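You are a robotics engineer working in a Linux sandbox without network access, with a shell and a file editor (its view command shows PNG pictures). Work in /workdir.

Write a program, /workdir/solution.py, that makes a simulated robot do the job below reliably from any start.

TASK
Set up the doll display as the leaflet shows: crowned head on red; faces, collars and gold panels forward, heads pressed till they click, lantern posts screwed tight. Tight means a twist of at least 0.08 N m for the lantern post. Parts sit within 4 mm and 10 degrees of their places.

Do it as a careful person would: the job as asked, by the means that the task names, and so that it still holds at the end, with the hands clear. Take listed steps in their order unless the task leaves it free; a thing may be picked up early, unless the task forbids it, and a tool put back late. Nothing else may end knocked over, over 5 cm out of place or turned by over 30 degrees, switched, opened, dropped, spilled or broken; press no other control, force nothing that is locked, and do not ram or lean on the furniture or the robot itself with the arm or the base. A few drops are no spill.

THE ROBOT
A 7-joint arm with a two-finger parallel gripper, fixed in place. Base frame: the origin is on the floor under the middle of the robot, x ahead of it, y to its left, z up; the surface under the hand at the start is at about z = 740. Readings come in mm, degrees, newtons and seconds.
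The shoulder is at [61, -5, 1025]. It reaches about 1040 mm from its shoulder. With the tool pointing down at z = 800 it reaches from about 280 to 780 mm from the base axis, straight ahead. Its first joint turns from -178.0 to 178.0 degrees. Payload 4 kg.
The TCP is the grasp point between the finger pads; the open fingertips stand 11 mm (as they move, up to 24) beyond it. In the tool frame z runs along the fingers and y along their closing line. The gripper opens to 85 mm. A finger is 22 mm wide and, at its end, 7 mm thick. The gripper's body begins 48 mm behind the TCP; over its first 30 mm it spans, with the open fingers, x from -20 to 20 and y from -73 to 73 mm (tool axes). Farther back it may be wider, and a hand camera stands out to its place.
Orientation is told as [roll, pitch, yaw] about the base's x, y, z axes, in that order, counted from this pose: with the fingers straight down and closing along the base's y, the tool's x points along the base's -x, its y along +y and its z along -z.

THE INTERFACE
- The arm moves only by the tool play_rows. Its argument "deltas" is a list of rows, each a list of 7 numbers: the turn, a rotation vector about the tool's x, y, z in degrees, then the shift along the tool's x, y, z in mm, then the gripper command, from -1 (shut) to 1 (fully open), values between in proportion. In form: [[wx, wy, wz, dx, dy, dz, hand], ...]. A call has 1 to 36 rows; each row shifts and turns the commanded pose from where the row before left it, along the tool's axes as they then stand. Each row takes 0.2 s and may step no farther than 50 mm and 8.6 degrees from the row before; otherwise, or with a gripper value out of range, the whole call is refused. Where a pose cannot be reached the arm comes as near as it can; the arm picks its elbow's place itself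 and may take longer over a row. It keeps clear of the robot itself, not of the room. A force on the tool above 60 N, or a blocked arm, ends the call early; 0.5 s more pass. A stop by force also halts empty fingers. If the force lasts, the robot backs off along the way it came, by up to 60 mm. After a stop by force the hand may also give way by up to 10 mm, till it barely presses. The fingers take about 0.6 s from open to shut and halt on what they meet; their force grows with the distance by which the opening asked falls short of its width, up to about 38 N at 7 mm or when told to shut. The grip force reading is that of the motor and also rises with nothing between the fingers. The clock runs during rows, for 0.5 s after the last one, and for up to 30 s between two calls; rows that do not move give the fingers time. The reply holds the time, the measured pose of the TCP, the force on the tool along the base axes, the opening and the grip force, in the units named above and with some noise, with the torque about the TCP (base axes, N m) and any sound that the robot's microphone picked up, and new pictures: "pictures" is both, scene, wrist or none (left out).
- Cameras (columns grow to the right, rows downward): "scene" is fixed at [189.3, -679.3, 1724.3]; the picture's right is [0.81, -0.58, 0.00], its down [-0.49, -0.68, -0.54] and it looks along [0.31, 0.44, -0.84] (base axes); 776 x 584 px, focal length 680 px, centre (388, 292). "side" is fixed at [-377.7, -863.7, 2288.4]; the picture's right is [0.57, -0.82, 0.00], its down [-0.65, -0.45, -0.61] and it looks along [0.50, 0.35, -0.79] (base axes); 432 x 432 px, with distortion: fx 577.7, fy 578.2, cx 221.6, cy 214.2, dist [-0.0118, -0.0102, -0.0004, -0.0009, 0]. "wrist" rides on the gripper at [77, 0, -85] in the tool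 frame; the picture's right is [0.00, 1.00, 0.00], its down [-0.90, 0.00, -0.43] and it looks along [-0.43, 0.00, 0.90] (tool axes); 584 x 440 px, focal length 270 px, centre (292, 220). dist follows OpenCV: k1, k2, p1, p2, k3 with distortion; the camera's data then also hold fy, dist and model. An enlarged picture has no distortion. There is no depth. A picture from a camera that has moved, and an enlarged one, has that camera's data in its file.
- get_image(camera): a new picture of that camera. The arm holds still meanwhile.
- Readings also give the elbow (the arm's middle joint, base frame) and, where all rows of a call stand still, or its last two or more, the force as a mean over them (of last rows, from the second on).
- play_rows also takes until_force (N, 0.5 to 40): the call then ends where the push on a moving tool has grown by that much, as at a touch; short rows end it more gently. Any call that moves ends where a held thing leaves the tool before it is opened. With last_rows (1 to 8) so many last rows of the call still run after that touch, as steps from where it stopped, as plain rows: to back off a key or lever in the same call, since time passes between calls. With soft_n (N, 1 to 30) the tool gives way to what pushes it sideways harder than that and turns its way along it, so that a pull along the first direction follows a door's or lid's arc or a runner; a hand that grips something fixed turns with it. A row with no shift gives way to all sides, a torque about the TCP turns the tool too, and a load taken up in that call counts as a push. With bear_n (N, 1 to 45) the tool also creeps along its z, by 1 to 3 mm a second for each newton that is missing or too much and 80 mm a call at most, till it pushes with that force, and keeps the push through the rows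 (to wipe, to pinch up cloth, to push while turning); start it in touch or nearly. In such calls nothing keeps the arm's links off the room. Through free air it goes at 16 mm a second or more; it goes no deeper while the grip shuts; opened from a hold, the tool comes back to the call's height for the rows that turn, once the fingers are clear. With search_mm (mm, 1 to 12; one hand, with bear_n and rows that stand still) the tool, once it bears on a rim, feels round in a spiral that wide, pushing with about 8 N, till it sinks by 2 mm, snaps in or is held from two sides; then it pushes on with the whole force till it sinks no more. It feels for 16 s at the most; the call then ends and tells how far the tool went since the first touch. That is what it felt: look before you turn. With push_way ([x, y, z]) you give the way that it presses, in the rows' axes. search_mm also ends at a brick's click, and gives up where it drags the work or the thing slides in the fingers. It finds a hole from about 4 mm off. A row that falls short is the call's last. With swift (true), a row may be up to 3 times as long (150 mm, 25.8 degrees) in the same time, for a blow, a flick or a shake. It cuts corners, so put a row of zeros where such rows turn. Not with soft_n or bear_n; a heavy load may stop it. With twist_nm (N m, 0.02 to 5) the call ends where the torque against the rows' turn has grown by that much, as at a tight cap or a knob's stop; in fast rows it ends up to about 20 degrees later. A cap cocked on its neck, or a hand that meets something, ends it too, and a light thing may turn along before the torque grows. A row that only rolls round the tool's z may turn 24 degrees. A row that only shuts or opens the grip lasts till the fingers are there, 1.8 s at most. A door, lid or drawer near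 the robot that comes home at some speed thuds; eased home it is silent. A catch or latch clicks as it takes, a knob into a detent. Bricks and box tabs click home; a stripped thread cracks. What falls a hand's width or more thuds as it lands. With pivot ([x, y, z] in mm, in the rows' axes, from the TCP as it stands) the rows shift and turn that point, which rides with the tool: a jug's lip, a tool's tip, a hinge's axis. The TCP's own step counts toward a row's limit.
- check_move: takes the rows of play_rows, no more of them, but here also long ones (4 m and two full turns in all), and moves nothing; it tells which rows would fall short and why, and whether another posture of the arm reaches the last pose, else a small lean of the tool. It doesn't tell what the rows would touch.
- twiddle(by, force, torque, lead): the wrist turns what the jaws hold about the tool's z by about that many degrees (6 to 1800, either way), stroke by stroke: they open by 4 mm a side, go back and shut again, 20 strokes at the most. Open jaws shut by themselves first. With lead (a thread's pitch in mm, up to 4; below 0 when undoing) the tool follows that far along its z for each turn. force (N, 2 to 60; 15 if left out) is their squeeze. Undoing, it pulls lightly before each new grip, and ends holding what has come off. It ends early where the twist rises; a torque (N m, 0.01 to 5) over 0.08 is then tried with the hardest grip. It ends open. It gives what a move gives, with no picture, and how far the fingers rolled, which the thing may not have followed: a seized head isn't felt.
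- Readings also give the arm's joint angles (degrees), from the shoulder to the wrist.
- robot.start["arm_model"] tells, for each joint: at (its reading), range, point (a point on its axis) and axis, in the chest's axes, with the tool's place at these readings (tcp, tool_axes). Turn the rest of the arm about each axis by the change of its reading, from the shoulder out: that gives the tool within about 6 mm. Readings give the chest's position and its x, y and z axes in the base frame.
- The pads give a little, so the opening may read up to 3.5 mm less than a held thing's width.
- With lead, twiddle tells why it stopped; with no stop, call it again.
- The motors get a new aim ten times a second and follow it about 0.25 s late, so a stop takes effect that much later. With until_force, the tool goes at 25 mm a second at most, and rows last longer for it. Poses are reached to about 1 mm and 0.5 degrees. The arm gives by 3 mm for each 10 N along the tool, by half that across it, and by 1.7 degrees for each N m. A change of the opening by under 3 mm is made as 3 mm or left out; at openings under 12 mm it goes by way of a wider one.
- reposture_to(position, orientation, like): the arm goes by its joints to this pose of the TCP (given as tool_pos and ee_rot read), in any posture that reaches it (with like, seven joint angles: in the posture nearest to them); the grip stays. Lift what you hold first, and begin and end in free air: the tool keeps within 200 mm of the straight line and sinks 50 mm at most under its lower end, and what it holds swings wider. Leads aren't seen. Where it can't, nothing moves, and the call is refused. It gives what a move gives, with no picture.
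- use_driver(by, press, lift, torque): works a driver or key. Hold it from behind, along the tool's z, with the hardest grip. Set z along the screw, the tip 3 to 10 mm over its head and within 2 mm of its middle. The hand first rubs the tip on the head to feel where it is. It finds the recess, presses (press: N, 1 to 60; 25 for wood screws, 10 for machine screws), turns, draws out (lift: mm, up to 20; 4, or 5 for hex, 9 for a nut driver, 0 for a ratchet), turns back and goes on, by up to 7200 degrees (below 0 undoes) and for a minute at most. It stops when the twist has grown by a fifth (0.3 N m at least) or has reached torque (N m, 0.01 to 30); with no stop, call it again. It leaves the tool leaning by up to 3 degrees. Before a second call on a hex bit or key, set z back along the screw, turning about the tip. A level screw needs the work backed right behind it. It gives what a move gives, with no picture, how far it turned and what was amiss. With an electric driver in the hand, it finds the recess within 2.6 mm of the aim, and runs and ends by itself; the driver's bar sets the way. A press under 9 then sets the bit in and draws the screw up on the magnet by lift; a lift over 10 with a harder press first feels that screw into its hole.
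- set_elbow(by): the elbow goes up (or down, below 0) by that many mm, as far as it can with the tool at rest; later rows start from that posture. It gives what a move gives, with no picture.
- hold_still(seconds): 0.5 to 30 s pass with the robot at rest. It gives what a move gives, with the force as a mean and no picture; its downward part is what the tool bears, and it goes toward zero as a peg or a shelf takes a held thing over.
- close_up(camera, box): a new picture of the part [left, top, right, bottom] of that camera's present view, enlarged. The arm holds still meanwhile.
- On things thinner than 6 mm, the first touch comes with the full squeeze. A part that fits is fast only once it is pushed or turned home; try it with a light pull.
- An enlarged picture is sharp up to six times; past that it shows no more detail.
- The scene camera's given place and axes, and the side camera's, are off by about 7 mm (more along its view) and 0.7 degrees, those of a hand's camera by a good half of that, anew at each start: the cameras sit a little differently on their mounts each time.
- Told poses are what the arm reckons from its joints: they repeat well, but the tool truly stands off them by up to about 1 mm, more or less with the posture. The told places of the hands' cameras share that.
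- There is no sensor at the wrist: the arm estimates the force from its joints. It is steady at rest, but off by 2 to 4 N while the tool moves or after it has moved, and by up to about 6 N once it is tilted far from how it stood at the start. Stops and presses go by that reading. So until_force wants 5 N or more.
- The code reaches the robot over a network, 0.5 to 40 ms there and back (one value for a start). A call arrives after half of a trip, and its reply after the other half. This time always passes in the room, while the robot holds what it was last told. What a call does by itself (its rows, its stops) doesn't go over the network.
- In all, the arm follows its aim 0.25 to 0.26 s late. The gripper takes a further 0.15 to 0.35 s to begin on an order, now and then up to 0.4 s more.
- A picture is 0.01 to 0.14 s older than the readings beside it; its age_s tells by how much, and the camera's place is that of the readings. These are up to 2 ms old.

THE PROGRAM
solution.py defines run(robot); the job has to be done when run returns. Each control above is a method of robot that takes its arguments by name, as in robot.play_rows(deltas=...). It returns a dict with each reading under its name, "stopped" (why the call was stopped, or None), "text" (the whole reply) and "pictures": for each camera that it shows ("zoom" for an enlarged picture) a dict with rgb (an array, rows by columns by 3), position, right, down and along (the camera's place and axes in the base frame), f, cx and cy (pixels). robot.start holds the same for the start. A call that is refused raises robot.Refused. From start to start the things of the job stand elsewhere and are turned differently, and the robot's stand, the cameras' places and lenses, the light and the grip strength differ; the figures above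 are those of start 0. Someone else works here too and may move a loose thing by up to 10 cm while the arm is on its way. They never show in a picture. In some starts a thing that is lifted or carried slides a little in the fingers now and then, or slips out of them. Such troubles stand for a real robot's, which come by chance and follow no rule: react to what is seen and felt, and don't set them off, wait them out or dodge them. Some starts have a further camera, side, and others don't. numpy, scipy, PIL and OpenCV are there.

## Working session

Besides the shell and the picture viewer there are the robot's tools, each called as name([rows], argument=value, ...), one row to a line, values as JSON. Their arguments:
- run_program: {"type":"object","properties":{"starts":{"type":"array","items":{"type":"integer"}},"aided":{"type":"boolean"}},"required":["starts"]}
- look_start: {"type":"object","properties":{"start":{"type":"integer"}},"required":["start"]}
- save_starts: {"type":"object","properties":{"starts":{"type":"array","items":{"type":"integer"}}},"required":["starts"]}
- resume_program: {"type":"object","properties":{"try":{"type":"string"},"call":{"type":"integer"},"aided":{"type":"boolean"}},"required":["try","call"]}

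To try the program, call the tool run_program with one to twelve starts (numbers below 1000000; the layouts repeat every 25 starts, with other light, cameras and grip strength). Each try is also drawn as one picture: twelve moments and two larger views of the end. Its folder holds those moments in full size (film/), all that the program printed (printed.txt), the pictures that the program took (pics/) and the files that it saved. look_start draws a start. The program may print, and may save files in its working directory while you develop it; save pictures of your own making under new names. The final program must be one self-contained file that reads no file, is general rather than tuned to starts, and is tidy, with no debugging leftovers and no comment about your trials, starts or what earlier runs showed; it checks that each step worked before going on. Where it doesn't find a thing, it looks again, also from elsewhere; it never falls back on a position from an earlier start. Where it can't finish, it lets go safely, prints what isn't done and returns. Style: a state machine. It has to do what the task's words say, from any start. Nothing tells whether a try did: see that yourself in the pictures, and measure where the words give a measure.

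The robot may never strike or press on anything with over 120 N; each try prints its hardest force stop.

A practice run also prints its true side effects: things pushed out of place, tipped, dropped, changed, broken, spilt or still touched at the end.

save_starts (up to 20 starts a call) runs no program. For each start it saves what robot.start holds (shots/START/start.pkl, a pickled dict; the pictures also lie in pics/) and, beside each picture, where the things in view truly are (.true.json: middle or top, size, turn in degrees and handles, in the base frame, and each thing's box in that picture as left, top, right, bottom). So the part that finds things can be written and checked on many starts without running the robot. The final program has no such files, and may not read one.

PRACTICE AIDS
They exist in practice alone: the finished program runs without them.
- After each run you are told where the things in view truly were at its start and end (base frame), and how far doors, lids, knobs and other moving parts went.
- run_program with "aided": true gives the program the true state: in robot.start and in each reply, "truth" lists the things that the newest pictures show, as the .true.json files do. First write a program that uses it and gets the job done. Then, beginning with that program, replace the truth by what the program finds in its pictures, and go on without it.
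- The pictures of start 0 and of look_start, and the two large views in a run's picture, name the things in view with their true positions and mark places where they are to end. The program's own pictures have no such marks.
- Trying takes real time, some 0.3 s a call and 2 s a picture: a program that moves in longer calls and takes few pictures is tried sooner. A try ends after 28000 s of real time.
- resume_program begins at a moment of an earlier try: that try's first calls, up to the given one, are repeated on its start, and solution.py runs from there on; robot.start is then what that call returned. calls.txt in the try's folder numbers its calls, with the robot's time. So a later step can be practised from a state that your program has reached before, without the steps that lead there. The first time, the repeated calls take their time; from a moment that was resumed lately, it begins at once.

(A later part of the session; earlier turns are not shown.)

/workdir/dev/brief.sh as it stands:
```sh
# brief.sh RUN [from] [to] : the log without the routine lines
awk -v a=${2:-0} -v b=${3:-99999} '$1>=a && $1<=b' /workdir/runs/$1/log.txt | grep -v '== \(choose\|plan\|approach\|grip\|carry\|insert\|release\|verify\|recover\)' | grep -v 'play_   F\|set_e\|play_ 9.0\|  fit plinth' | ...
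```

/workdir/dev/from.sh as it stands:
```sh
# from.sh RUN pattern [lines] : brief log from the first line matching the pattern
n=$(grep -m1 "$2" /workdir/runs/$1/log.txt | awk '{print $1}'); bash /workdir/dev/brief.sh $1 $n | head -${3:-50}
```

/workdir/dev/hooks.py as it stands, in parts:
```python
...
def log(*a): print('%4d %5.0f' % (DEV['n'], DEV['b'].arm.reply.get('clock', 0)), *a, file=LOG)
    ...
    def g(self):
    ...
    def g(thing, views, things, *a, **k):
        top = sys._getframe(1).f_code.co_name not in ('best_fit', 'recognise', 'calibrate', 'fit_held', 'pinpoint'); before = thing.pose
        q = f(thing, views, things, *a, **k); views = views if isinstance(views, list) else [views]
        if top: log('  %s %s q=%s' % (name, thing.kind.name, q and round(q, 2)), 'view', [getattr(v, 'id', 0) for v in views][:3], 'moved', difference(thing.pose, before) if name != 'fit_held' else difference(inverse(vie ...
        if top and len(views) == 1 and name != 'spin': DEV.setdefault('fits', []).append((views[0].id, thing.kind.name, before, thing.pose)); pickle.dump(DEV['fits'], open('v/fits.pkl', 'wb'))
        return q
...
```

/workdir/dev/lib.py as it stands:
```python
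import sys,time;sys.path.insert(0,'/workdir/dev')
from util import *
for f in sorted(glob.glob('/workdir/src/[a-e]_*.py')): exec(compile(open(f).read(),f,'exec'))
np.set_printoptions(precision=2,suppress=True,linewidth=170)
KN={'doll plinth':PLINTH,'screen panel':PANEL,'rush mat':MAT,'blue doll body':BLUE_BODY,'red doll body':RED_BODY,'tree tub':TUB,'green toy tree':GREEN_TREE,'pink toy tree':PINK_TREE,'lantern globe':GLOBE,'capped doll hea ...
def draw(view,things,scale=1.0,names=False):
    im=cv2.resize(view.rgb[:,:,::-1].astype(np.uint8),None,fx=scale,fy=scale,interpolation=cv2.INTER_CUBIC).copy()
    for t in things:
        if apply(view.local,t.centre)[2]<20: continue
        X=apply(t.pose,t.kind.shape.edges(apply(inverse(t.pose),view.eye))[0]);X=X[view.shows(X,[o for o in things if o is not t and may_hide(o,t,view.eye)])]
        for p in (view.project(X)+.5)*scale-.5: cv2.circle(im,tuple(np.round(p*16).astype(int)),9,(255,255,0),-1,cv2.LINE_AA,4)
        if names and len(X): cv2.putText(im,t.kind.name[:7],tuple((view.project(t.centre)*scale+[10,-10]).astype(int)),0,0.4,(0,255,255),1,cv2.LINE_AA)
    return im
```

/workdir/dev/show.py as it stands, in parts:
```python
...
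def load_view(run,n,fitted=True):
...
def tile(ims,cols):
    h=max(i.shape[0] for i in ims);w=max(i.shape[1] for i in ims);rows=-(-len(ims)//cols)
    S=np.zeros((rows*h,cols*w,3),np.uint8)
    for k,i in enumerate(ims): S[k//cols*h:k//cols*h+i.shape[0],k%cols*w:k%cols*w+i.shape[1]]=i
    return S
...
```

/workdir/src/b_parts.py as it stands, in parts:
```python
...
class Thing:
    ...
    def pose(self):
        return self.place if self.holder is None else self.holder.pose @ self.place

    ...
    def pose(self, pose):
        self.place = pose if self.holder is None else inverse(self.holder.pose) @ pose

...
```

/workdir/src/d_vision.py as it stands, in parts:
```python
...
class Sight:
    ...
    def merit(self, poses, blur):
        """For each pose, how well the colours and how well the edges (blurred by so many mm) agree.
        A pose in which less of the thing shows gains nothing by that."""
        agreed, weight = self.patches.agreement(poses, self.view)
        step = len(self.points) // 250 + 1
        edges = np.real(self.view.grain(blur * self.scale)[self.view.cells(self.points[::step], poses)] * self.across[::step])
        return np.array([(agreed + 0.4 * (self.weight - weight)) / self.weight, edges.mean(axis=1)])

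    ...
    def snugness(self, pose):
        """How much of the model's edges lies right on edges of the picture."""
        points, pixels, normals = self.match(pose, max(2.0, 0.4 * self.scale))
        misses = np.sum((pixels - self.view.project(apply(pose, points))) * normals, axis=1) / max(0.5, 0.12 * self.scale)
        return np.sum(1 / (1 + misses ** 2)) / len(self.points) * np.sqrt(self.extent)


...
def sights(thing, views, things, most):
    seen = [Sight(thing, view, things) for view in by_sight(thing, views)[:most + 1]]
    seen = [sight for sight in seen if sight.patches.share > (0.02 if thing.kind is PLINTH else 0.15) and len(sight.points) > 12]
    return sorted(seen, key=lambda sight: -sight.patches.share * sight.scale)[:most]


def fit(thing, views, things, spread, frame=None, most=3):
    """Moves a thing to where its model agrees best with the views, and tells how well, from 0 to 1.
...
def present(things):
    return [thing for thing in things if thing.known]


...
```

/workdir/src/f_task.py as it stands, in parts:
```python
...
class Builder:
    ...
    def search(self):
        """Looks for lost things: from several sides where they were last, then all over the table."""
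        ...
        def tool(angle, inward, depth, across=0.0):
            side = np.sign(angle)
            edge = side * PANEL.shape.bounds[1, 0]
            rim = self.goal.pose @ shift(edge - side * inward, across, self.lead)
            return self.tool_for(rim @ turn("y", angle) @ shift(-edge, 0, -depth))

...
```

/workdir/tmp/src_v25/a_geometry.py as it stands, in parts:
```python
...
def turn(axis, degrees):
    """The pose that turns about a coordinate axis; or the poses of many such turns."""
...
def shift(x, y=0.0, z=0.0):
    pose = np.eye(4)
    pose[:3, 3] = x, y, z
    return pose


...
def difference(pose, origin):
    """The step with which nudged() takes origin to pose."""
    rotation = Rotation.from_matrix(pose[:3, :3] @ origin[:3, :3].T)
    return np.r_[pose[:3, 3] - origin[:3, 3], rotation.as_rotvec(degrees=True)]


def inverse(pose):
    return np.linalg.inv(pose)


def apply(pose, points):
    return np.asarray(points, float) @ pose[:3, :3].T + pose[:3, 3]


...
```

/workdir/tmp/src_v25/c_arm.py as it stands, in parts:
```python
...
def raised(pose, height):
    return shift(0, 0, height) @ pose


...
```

View /tmp/s.png

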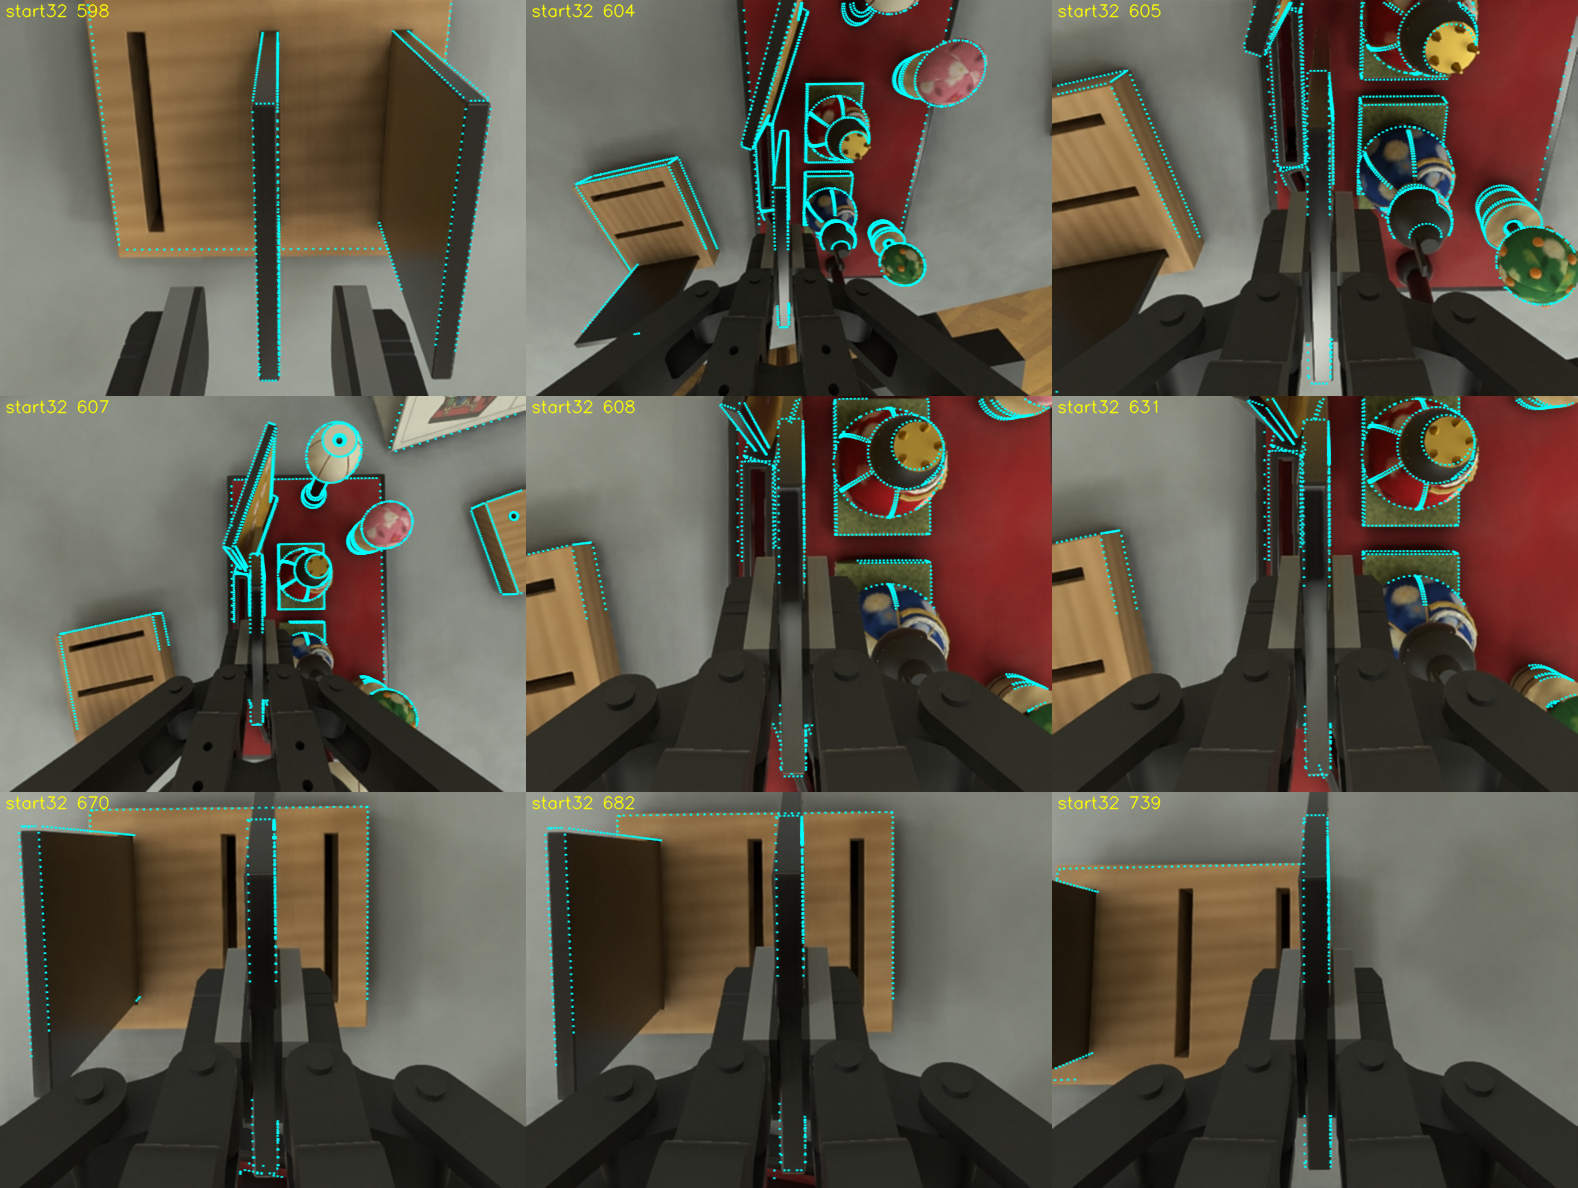

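```bash
cd /workdir && cat > dev/t_held.py <<'EOF'
"""t_held.py RUN n : the candidates of fit_held"""
from show import *
run=sys.argv[1];n=int(sys.argv[2])
v,T=load_view(run,n,False);part=[t for t in T if isinstance(t.holder,FakeArm)][0];things=present(T)
grip=min(part.kind.grips,key=lambda g:abs(g.width-v.gap))
def frame(): return shift(*apply(part.pose, (0, 0, grip.height)) - v.tool[:3, 3]) @ v.tool
start,pivot=part.pose,frame();ims=[draw(v,[],0.9),draw(v,[part],0.9)]
for sunk, swung in ((0, 0), (0, 12), (0, -12), (5, 0), (10, 0), (5, 25), (5, -25), (16, 0)):
    part.pose = raised(pivot @ turn("y", swung) @ inverse(pivot) @ start, -sunk)
    if sunk or swung: fit(part, [v], things, (3, 0.7, 3, 2, 7, 2), frame())
    q = fit(part, [v], things, (1.5, 0.7, 1.5, 2, 3, 2), frame())
    for s in sights(part,[v],things,1):
        print(sunk,swung,'q %.2f snug %.2f'%(q,s.snugness(part.pose)),s.merit(part.pose[None],0.4).ravel().round(2),s.extent,difference(inverse(v.tool)@part.pose,inverse(v.tool)@start).round(1))
    if (sunk,swung) in((0,0),(0,12),(0,-12),(5,25)): ims.append(draw(v,[part],0.9))
cv2.imwrite('/tmp/s.png',tile(ims,3))
EOF
cd dev && python t_held.py 028_start32 605
```

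```text
0 0 q 0.42 snug 4.70 [0.29 0.67] 86 [-1.7  0.1  0.1  0.  -0.6  0.4]
0 12 q 0.43 snug 5.01 [0.38 0.7 ] 85 [-2.6  0.3  0.1 -0.  -0.9  0.2]
0 -12 q 0.43 snug 5.15 [0.36 0.71] 95 [-9.4  0.3 -0.2 -0.  -5.2  0.2]
5 0 q 0.40 snug 5.24 [0.39 0.69] 96 [-6.4 -0.   5.1  0.1 -3.1  0.5]
10 0 q 0.52 snug 4.69 [0.38 0.68] 73 [-3.  -0.   9.4  0.  -1.   0.6]
5 25 q 0.45 snug 4.49 [0.28 0.63] 79 [-0.   0.1  5.5 -0.   0.6  0.7]
5 -25 q 0.50 snug 2.22 [0.59 0.51] 90 [-54.1  -3.4  -8.9  -1.7 -31.3   7. ]
16 0 q 0.51 snug 4.37 [0.36 0.66] 70 [-2.6  0.1 14.3 -0.1 -0.7  0.7]
```

View /tmp/s.png

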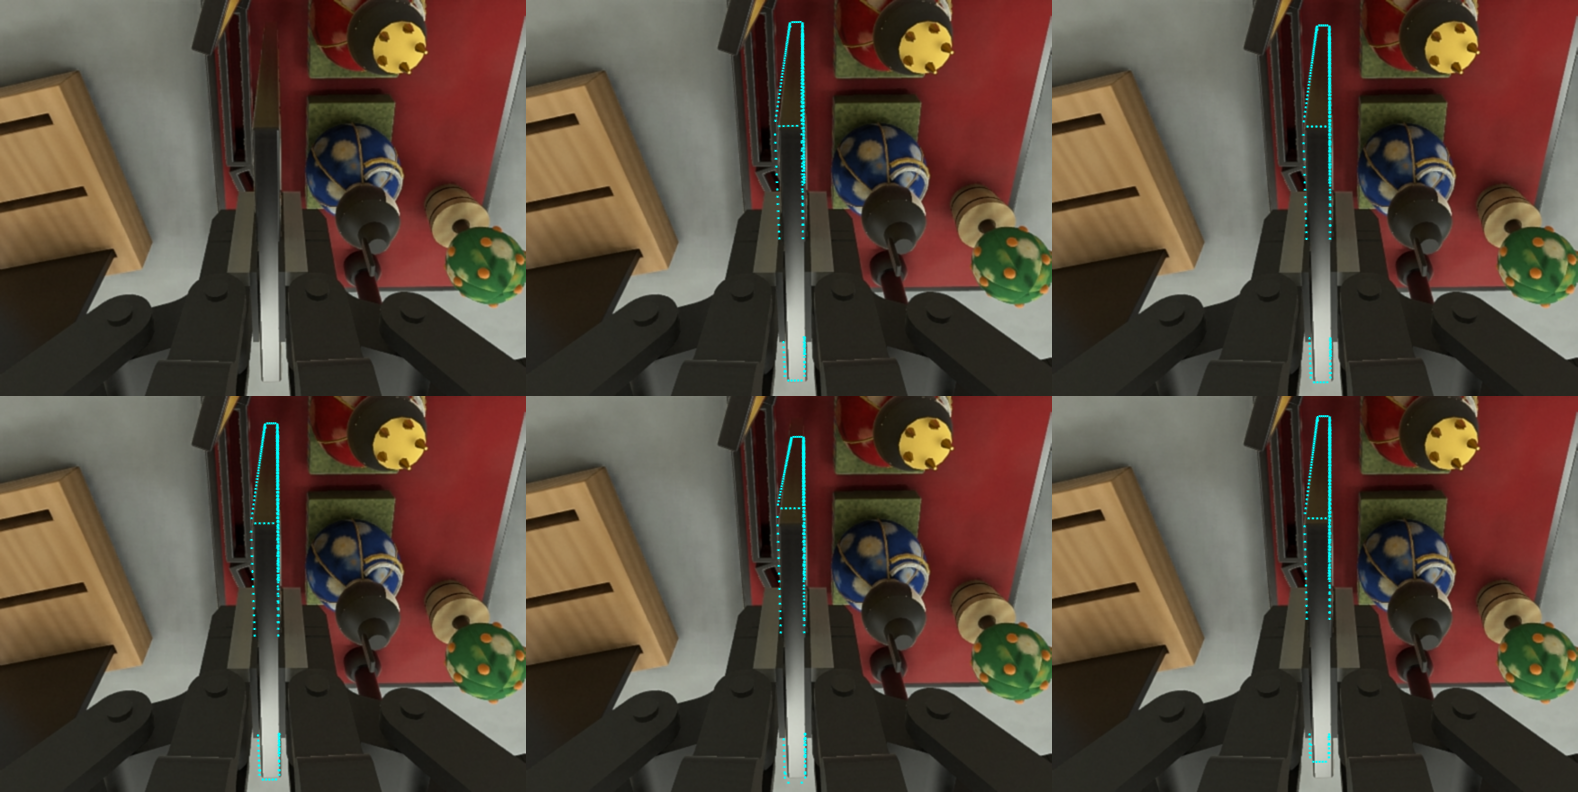

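```bash
cd /workdir && python - <<'EOF'
import re,glob,numpy as np
for f in sorted(glob.glob('runs/02[2-8]*/log.txt')):
    n=0;prev=''
    for l in open(f):
        if '== grip' in l: prev='first'
        if 'fit_held' in l:
            n+=1
            m=re.search(r'moved \[(.*)\]',l);d=np.array(m.group(1).split(),float)
            if prev=='first' and (np.abs(d[:3]).max()>2.2 or np.abs(d[3:]).max()>3.5): print(f[5:-8],l.split()[0],re.search(r'fit_held (.*) view',l).group(1),d)
            prev=''
    print('   ',f[5:-8],n)
EOF
```

```text
    022_start0 1
    022_start3 19
    023_start0 2
    023_start39 4
    023_start40 3
    023_start44 2
    023_start48 4
    024_start3 0
025_start0 94 lantern post q=0.61 [ 0.8 -0.1  2.8  0.2 -1.5 -0.3]
    025_start0 18
025_start27 326 red body q=1.0 [-1.8  0.5  2.3 -0.3  0.5 -3. ]
025_start27 502 screen panel q=0.77 [-14.3  -0.3   0.8   0.3  -6.1  -0.2]
    025_start27 25
025_start31 495 screen panel q=0.75 [-2.7  0.2 -0.7 -0.  -1.5 -0.2]
025_start31 516 screen panel q=0.67 [-7.8  4.1 15.8 -1.7 -1.6 -0.1]
025_start31 541 screen panel q=0.71 [-4.1  0.6  0.4 -0.3 -2.2 -0.4]
    025_start31 26
025_start39 550 screen panel q=0.57 [-39.1  -1.7  -0.9   0.7 -22.4   0.5]
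    025_start39 23
025_start44 500 screen panel q=0.68 [-2.5 -0.  -0.1  0.1 -1.3 -0.3]
025_start44 539 screen panel q=0.63 [-3.5  3.4  0.1 -1.7 -2.   0. ]
    025_start44 18
025_start48 728 screen panel q=0.82 [13.3  0.9 -5.1 -0.2  7.5  0. ]
025_start48 816 screen panel q=0.79 [-35.9  -1.1  -2.9   0.5 -20.7  -0.5]
    025_start48 31
    026_start48 0
    027_start27 3
028_start32 527 green tree q=0.81 [ -2.2   1.3  -9.9  -0.1 -11.1  -0.8]
028_start32 605 screen panel q=0.52 [-47.2   1.7  -5.9  -0.7 -26.9   0. ]
    028_start32 31
028_start34 401 lantern globe q=0.42 [ -8.7   0.3   9.5  -0.5 -26.2   0.5]
028_start34 657 lantern globe q=0.5 [ 2.4  1.2  0.7  0.5 17.5 -0.1]
    028_start34 25
028_start36 476 screen panel q=0.78 [-3.5 -0.8  0.9  0.2 -1.6  0. ]
028_start36 498 screen panel q=0.79 [-43.8  -0.9  -5.4   0.3 -22.9  -0. ]
    028_start36 25
    028_start45 19
028_start46 537 screen panel q=0.75 [ 0.8 -3.7  0.4  1.7  0.6  0.7]
028_start46 651 screen panel q=0.75 [-2.4 -0.5  0.3  0.2 -1.1 -0.1]
    028_start46 22
028_start47 532 screen panel q=0.75 [-5.3 -1.7  0.1  0.7 -2.7  0.2]
028_start47 556 screen panel q=0.64 [-2.5 -1.3 -0.3  0.5 -1.2  0.2]
    028_start47 21
    028_start49 18
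    028_start65 19
```

```bash
cd /workdir && for s in 46 36; do echo "#### $s"; bash dev/from.sh 028_start$s "== plan screen" 130 | grep -v "best_fit\|pinpoint" | cut -c1-110; done
```

```text
#### 46
 526 819 fit pink tree q=0.88 [0.1 -0.3 -0.1 0 0 0 ]
 526 819 plan plinth w 5.8 gaps (18.8, 27.8) cost 3.1 tilt 30 30 cpu 0.0
 537 834 fit_held screen panel q=0.75 [0.8 -3.7 0.4 1.7 0.6 0.7]
 537 834 == slot_in screen panel
 540 837 7.0 [-5.2 1.1 25.7 0.3 14.7 -0.1] F [-0.9, 0.6, 7.1] gap 6.0 
 542 843 7.0 [-1.8 -0.2 16.7 -0.3 1. 0.1] F [-1.3, 1.0, 1.8] gap 6.0 
 543 844 7.0 [-0.4 0.5 16.9 -0.1 0.6 0.2] F [-0.4, 1.5, 1.0] gap 6.0 
 544 846 12.0 [-0. 0.9 16.7 -0.3 0.9 0.3] F [-0.6, 2.1, 1.5] gap 6.0 
 545 849 !! Trouble('it did not go into its place') 
 545 849 plan plinth w 5.8 gaps (27.8, 27.8) cost 1.6 tilt 28 27 cpu 0.0
 548 850 fit_held screen panel q=0.82 [0.5 -1.2 0 0.7 0.1 0 ]
 548 850 == slot_in screen panel
 550 852 7.0 [-4.5 0.2 25.8 0 14.8 0 ] F [0.6, 2.4, 2.2] gap 6.0 
 553 856 7.0 [-5.7 0.5 25.6 0 15. -0.1] F [-1.6, 0.3, 6.9] gap 6.0 
 555 861 7.0 [-1.5 0.3 17. -0.3 1.2 0.4] F [-0.9, 2.3, 2.4] gap 6.0 
 556 862 7.0 [-1. 0.2 17.1 -0.3 0.9 0 ] F [0.9, 2.2, 1.3] gap 6.0 
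 557 864 12.0 [-0.4 0.9 17.2 0 0.7 0.2] F [0.5, 2.0, 3.1] gap 6.0 
 558 867 !! Trouble('it did not go into its place') 
 558 867 plan plinth w 5.8 gaps (27.8, 27.8) cost 2.0 tilt 25 25 cpu 0.0
 561 868 fit_held screen panel q=0.82 [2.4 -0.1 1. 0 1.3 0.1]
 561 868 == slot_in screen panel
 563 870 7.0 [-5.2 0.1 25.1 0 14.6 -0.1] F [-1.4, 0.6, 6.1] gap 6.0 
 565 876 7.0 [-1.1 -0.3 16.9 -0.1 0.9 0.3] F [-0.3, 1.5, 0.9] gap 6.0 
 566 877 7.0 [0.5 0.3 17.3 -0.1 0.4 0 ] F [0.4, 0.9, 0.3] gap 6.0 
 567 878 12.0 [0.7 0.1 17. -0.2 0.6 0.2] F [-1.0, 1.4, 2.7] gap 6.0 
 568 882 !! Trouble('it did not go into its place') 
 568 882 plan rack w 5.8 gaps (18.8, 18.8) cost 1.2 tilt 22 22 cpu 0.0
 571 886 fit_held screen panel q=0.8 [0.8 1.2 0.5 -0.5 0.5 0 ]
 571 886 == slot_in screen panel
 574 889 7.0 [3.4 -0.4 36.6 0 -14.8 -0.1] F [0.4, 1.3, 2.5] gap 6.0 
 577 892 7.0 [3.9 1.2 36.8 -0.1 -14.9 0 ] F [-0.6, 0.3, 1.6] gap 6.0 
 580 896 7.0 [4.3 -1.2 36.7 0 -15.1 0.1] F [-0.1, 1.1, 1.4] gap 6.0 
 583 898 7.0 [3.8 2.6 36.7 0 -15.1 0 ] F [0.4, 0.3, 1.1] gap 6.0 
 586 902 7.0 [6.2 -2.6 28. -0.2 -15. 0.1] F [-0.9, -1.2, -0.6] gap 6.0 
 588 907 7.0 [-1.6 -0.5 0.3 0.1 -0.1 -0.2] F [0.3, -0.6, 2.9] gap 6.0 
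 590 912 plan plinth w 5.8 gaps (18.8, 27.8) cost 2.1 tilt 30 30 cpu 0.0
 594 921 plan plinth w 5.8 gaps (18.8, 27.8) cost 2.1 tilt 30 30 cpu 0.0
 606 934 fit_held screen panel q=0.76 [0. 0.1 -0.5 -0.1 0 -0.1]
 606 934 == slot_in screen panel
 609 937 7.0 [-5.3 0.7 20.6 0 15.1 0.2] F [0.9, 2.3, 1.1] gap 6.0 
 611 942 7.0 [-0.3 1. 0.6 0 0.3 0.1] F [0.7, 4.7, 5.2] gap 6.0 
 618 958 plan plinth w 5.8 gaps (18.8, 27.8) cost 1.2 tilt 15 15 cpu 0.0
 629 972 fit_held screen panel q=0.74 [-0.2 0 0.2 -0.1 0 0.1]
 629 972 == slot_in screen panel
 632 975 7.0 [-6.1 -0.2 20.1 -0.1 15. 0.3] F [0.6, 1.6, 1.6] gap 6.0 
 634 980 7.0 [0.2 0.2 -0.1 0 0.4 -0.1] F [1.5, 1.1, 3.4] gap 6.0 
 640 990 plan plinth w 5.8 gaps (27.8, 27.8) cost 0.1 tilt 0 0 cpu 0.0
 651 1004 fit_held screen panel q=0.75 [-2.4 -0.5 0.3 0.2 -1.1 -0.1]
 651 1004 == slot_in screen panel
 653 1007 7.0 [-6.4 0 20.6 0 15.1 -0.3] F [-0.9, 0.4, 0.1] gap 6.0 
 655 1012 7.0 [0.3 0.1 0.1 -0.1 0.4 0.2] F [2.4, 1.7, 3.0] gap 6.0 
 661 1020 == inspect screen panel
 664 1023 fit capped head q=0.77 [0. 0.3 0.1 -0.1 0.6 0.1]
 665 1023 fit crowned head q=0.76 [0.4 0.2 0 -0.6 -0.1 0.3]
 666 1023 fit lantern globe q=0.74 [0.5 0.3 -0.2 0.3 0 0 ]
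 667 1023 fit lantern globe q=0.72 [-0.1 0.3 -0.7 0.2 0 0 ]
 668 1023 fit green tree q=0.85 [0.2 -0.6 0.3 0 -0.1 0 ]
 669 1023 fit pink tree q=0.89 [1.1 0 0.4 0.1 0 0 ]
 672 1023 == report screen panel
 672 1023 end real 1211 cpu 70
#### 36
 465 731 fit pink tree q=0.91 [0. 0.2 0.6 0 -0.1 0 ]
 465 731 plan plinth w 5.8 gaps (27.8, 27.8) cost 0.1 tilt 0 0 cpu 0.0
 476 748 fit_held screen panel q=0.78 [-3.5 -0.8 0.9 0.2 -1.6 0 ]
 476 748 == slot_in screen panel
 479 751 7.0 [6.3 -0.3 21. -0.2 -15.2 -0.1] F [-1.4, -0.4, -0.5] gap 6.1 
 481 756 7.0 [-0.2 0.5 -0.9 0.2 -0.5 0 ] F [-2.9, -2.4, 2.6] gap 6.1 
 487 770 plan plinth w 5.8 gaps (27.8, 27.8) cost 0.1 tilt 0 0 cpu 0.0
 498 787 fit_held screen panel q=0.79 [-43.8 -0.9 -5.4 0.3 -22.9 0 ]
 498 787 plan plinth w 5.8 gaps (27.8, 27.8) cost 0.9 tilt 0 23 cpu 0.0
 502 793 fit_held screen panel q=0.83 [31.9 0 9.9 0 18.8 0 ]
 502 793 plan plinth w 5.8 gaps (27.8, 27.8) cost 0.1 tilt 23 5 cpu 0.0
 505 797 fit_held screen panel q=0.83 [3. 0 -1. 0 1.2 0 ]
 505 797 == slot_in screen panel
 507 799 7.0 [5. 0.3 22.1 0 -14.7 -0.3] F [-0.5, -0.9, 2.4] gap 6.1 
 509 805 7.0 [-0.9 0.3 9.4 0.1 -0.1 0.1] F [-1.1, -0.5, -1.2] gap 6.1 
 510 806 7.0 [-0.9 0.2 9.5 -0.1 -0.1 0.1] F [-1.6, -0.7, -0.7] gap 6.1 
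 511 808 12.0 [-0.6 0.2 8.2 0 0.1 0 ] F [-1.3, -0.8, -1.2] gap 6.1 
 512 810 !! Trouble('it did not go into its place') 
 513 812 plan plinth w 5.8 gaps (27.8, 27.8) cost 0.2 tilt 5 6 cpu 0.0
 516 816 fit_held screen panel q=0.83 [4.3 0 -0.4 0 2.3 0 ]
 516 816 == slot_in screen panel
 518 818 7.0 [5.9 0.1 21.7 0.1 -15.1 -0.3] F [-1.0, -0.8, 1.3] gap 6.1 
 520 824 7.0 [0.7 0.2 11.1 0.1 -0.5 -0.1] F [0.5, -1.9, 0.0] gap 6.1 
 521 825 7.0 [0.9 0 10.9 0.1 -0.7 -0.1] F [0.2, -3.9, -0.3] gap 6.1 
 522 826 12.0 [0.6 0.1 11. 0 -0.6 -0.1] F [-0.3, -3.9, 0.1] gap 6.1 
 523 829 !! Trouble('it did not go into its place') 
 524 830 plan plinth w 5.8 gaps (27.8, 27.8) cost 0.2 tilt 5 5 cpu 0.0
 527 832 fit_held screen panel q=0.78 [0.6 0.1 0.2 0 -0.3 0 ]
 527 832 == slot_in screen panel
 530 835 7.0 [4.1 -0.2 20.9 -0.1 -14.7 -0.1] F [-0.7, -0.4, -0.1] gap 6.1 
 532 841 7.0 [-1.8 -0.1 10. 0.1 -0.1 0.1] F [-2.3, -1.0, -0.2] gap 6.1 
 533 842 7.0 [-1.6 0.1 10.2 0.1 -0.1 0 ] F [-2.7, -1.8, -0.3] gap 6.1 
 534 844 12.0 [-1.5 0 9.5 0.1 -0.2 0.1] F [-2.0, -1.4, -0.8] gap 6.1 
 535 846 !! Trouble('it did not go into its place') 
 536 848 plan rack w 5.8 gaps (27.8, 27.8) cost 0.1 tilt 8 8 cpu 0.0
 539 852 fit_held screen panel q=0.69 [6.9 0.1 0.4 -0.2 3.3 0.4]
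 539 852 == slot_in screen panel
 542 855 7.0 [6.3 -0.1 27.4 0.1 -15. 0.2] F [-0.5, 0.8, -1.7] gap 6.1 
 544 860 7.0 [-1.1 -0.2 -2.8 0.1 -0.4 0.1] F [-1.1, 0.3, -1.7] gap 6.1 
 546 865 plan plinth w 5.8 gaps (27.8, 27.8) cost -0.8 tilt 0 0 cpu 0.0
 550 874 plan plinth w 5.8 gaps (27.8, 27.8) cost -0.8 tilt 0 0 cpu 0.0
 560 885 fit_held screen panel q=0.65 [-0.9 0.3 0.2 0 -0.4 -0.1]
 560 885 == slot_in screen panel
 563 888 7.0 [6.2 -0.3 20.4 0 -14.8 -0.1] F [0.6, -0.3, -1.3] gap 6.1 
 565 893 7.0 [0.1 0.1 -0.2 0.1 -0.3 0.2] F [-0.9, -1.6, 4.1] gap 6.1 
 572 912 plan plinth w 5.8 gaps (27.8, 27.8) cost 0.2 tilt 0 0 cpu 0.0
 583 928 fit_held screen panel q=0.8 [-0.6 -0.3 0 0.1 -0.1 0.5]
 583 928 == slot_in screen panel
 586 933 7.0 [6.9 -0.4 20.4 0.1 -15.3 -0.3] F [-0.9, -1.0, -1.6] gap 6.1 
 588 938 7.0 [-1.2 0.2 0.1 0.1 0 -0.1] F [-1.5, -1.8, 4.1] gap 6.1 
 595 958 == inspect screen panel
 598 964 fit capped head q=0.65 [-0.6 -0.2 0.6 0.5 0.6 -0.3]
 599 964 fit crowned head q=0.7 [-0.2 -0.2 0.1 0 -0.5 0.1]
 600 964 fit lantern globe q=0.7 [0.2 0.1 0 -0.1 0.1 0 ]
 601 964 fit lantern globe q=0.79 [-0. 0.3 -0.3 -0.1 0.2 0 ]
 602 964 fit green tree q=0.79 [1. 1.1 0.7 0.1 0 0 ]
 603 964 fit pink tree q=0.88 [0.6 0.1 0.4 0 0 0 ]
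 606 964 == report screen panel
 606 964 end real 1144 cpu 80
```

```bash
cd /workdir && awk '$1>=528 && $1<=568' runs/028_start46/log.txt | cut -c1-220; python dev/show.py 028_start46 3 0.9 530 536 537r 537 548 561 571 606r 606
```

```text
 528   824   best_fit rack q=0.64 view [528] moved [-0.5  0.2 -0.   0.  -0.   0.1]
 529   824   pinpoint screen panel q=0.92 view [529] moved [ 0.3  0.2 -0.  -0.   0.   0.1]
 529   824 == grip screen panel
 532   826     play_ 9.0  F [0.4, -0.1, 1.6] Tz 0.1 gap 18.9 q3 -21.0  
 533   828     play_   F [0.4, -0.1, 1.3] Tz 0.1 gap 6.0 q3 -21.0  
 534   830 == carry screen panel
 536   834   best_fit plinth q=0.78 view [536] moved [ 0.3 -0.2 -0.  -0.   0.   0.1]
 537   834   fit_held screen panel q=0.75 view [537] moved [ 0.8 -3.7  0.4  1.7  0.6  0.7]
 537   834 == slot_in screen panel
 540   837     play_ 7.0 [-5.2  1.1 25.7  0.3 14.7 -0.1] F [-0.9, 0.6, 7.1] Tz -0.09 gap 6.0 q3 -18.5  
 542   843     play_ 7.0 [-1.8 -0.2 16.7 -0.3  1.   0.1] F [-1.3, 1.0, 1.8] Tz -0.29 gap 6.0 q3 -3.8  stopped in row 5: the force on the tool changed by
 543   844     play_ 7.0 [-0.4  0.5 16.9 -0.1  0.6  0.2] F [-0.4, 1.5, 1.0] Tz -0.27 gap 6.0 q3 -3.6  stopped in row 5: the force on the tool changed by
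 544   846     play_ 12.0 [-0.   0.9 16.7 -0.3  0.9  0.3] F [-0.6, 2.1, 1.5] Tz -0.2 gap 6.0 q3 -3.9  stopped in row 6: the force on the tool changed by
 545   849   !! Trouble('it did not go into its place') 
 545   849 == recover screen panel
 545   849 == choose 
 545   849 == plan screen panel
 545   849   plan plinth w 5.8 gaps (27.8, 27.8) cost 1.6 tilt 28 27 cpu 0.0
 545   849 == carry screen panel
 547   850   best_fit plinth q=0.78 view [547] moved [ 0.1 -0.1 -0.   0.  -0.  -0. ]
 548   850   fit_held screen panel q=0.82 view [548] moved [ 0.5 -1.2 -0.   0.7  0.1 -0. ]
 548   850 == slot_in screen panel
 550   852     play_ 7.0 [-4.5  0.2 25.8  0.  14.8 -0. ] F [0.6, 2.4, 2.2] Tz -0.31 gap 6.0 q3 -16.8  stopped in row 5: the force on the tool changed by
 553   856     play_ 7.0 [-5.7  0.5 25.6  0.  15.  -0.1] F [-1.6, 0.3, 6.9] Tz -0.05 gap 6.0 q3 -17.0  
 555   861     play_ 7.0 [-1.5  0.3 17.  -0.3  1.2  0.4] F [-0.9, 2.3, 2.4] Tz -0.23 gap 6.0 q3 -3.0  stopped in row 4: the force on the tool changed by
 556   862     play_ 7.0 [-1.   0.2 17.1 -0.3  0.9 -0. ] F [0.9, 2.2, 1.3] Tz -0.17 gap 6.0 q3 -2.8  stopped in row 5: the force on the tool changed by
 557   864     play_ 12.0 [-0.4  0.9 17.2 -0.   0.7  0.2] F [0.5, 2.0, 3.1] Tz -0.2 gap 6.0 q3 -2.8  stopped in row 6: the force on the tool changed by
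 558   867   !! Trouble('it did not go into its place') 
 558   867 == recover screen panel
 558   867 == choose 
 558   867 == plan screen panel
 558   867   plan plinth w 5.8 gaps (27.8, 27.8) cost 2.0 tilt 25 25 cpu 0.0
 558   867 == carry screen panel
 560   868   best_fit plinth q=0.75 view [560] moved [-0.3  0.2 -0.  -0.  -0.   0.1]
 561   868   fit_held screen panel q=0.82 view [561] moved [ 2.4 -0.1  1.   0.   1.3  0.1]
 561   868 == slot_in screen panel
 563   870     play_ 7.0 [-5.2  0.1 25.1 -0.  14.6 -0.1] F [-1.4, 0.6, 6.1] Tz -0.12 gap 6.0 q3 -13.6  
 565   876     play_ 7.0 [-1.1 -0.3 16.9 -0.1  0.9  0.3] F [-0.3, 1.5, 0.9] Tz -0.19 gap 6.0 q3 -1.3  stopped in row 4: the force on the tool changed by
 566   877     play_ 7.0 [ 0.5  0.3 17.3 -0.1  0.4  0. ] F [0.4, 0.9, 0.3] Tz -0.1 gap 6.0 q3 -1.0  stopped in row 4: the force on the tool changed by
 567   878     play_ 12.0 [ 0.7  0.1 17.  -0.2  0.6  0.2] F [-1.0, 1.4, 2.7] Tz -0.16 gap 6.0 q3 -1.3  stopped in row 7: the force on the tool changed by
 568   882   !! Trouble('it did not go into its place') 
 568   882 == recover screen panel
 568   882 == choose 
 568   882 == plan screen panel
 568   882   plan rack w 5.8 gaps (18.8, 18.8) cost 1.2 tilt 22 22 cpu 0.0
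 568   882 == carry screen panelTraceback (most recent call last):
  File "/workdir/dev/show.py", line 30, in <module>
    v,T=load_view(run,n);im=draw(v,[] if raw else present(T),scale)
        ~~~~~~~~~^^^^^^^
  File "/workdir/dev/show.py", line 7, in load_view
    D=pickle.load(open('/workdir/runs/%s/v/%04d.pkl'%(run,n),'rb'));p=D['pic']
                  ~~~~^^^^^^^^^^^^^^^^^^^^^^^^^^^^^^^^^^^^^^^^^^^^
FileNotFoundError: [Errno 2] No such file or directory: '/workdir/runs/028_start46/v/0530.pkl'
```

```bash
cd /workdir && python dev/show.py 028_start46 3 0.9 529 536 537r 537 548 561 571 606r 606
```

```text
(no output)
```

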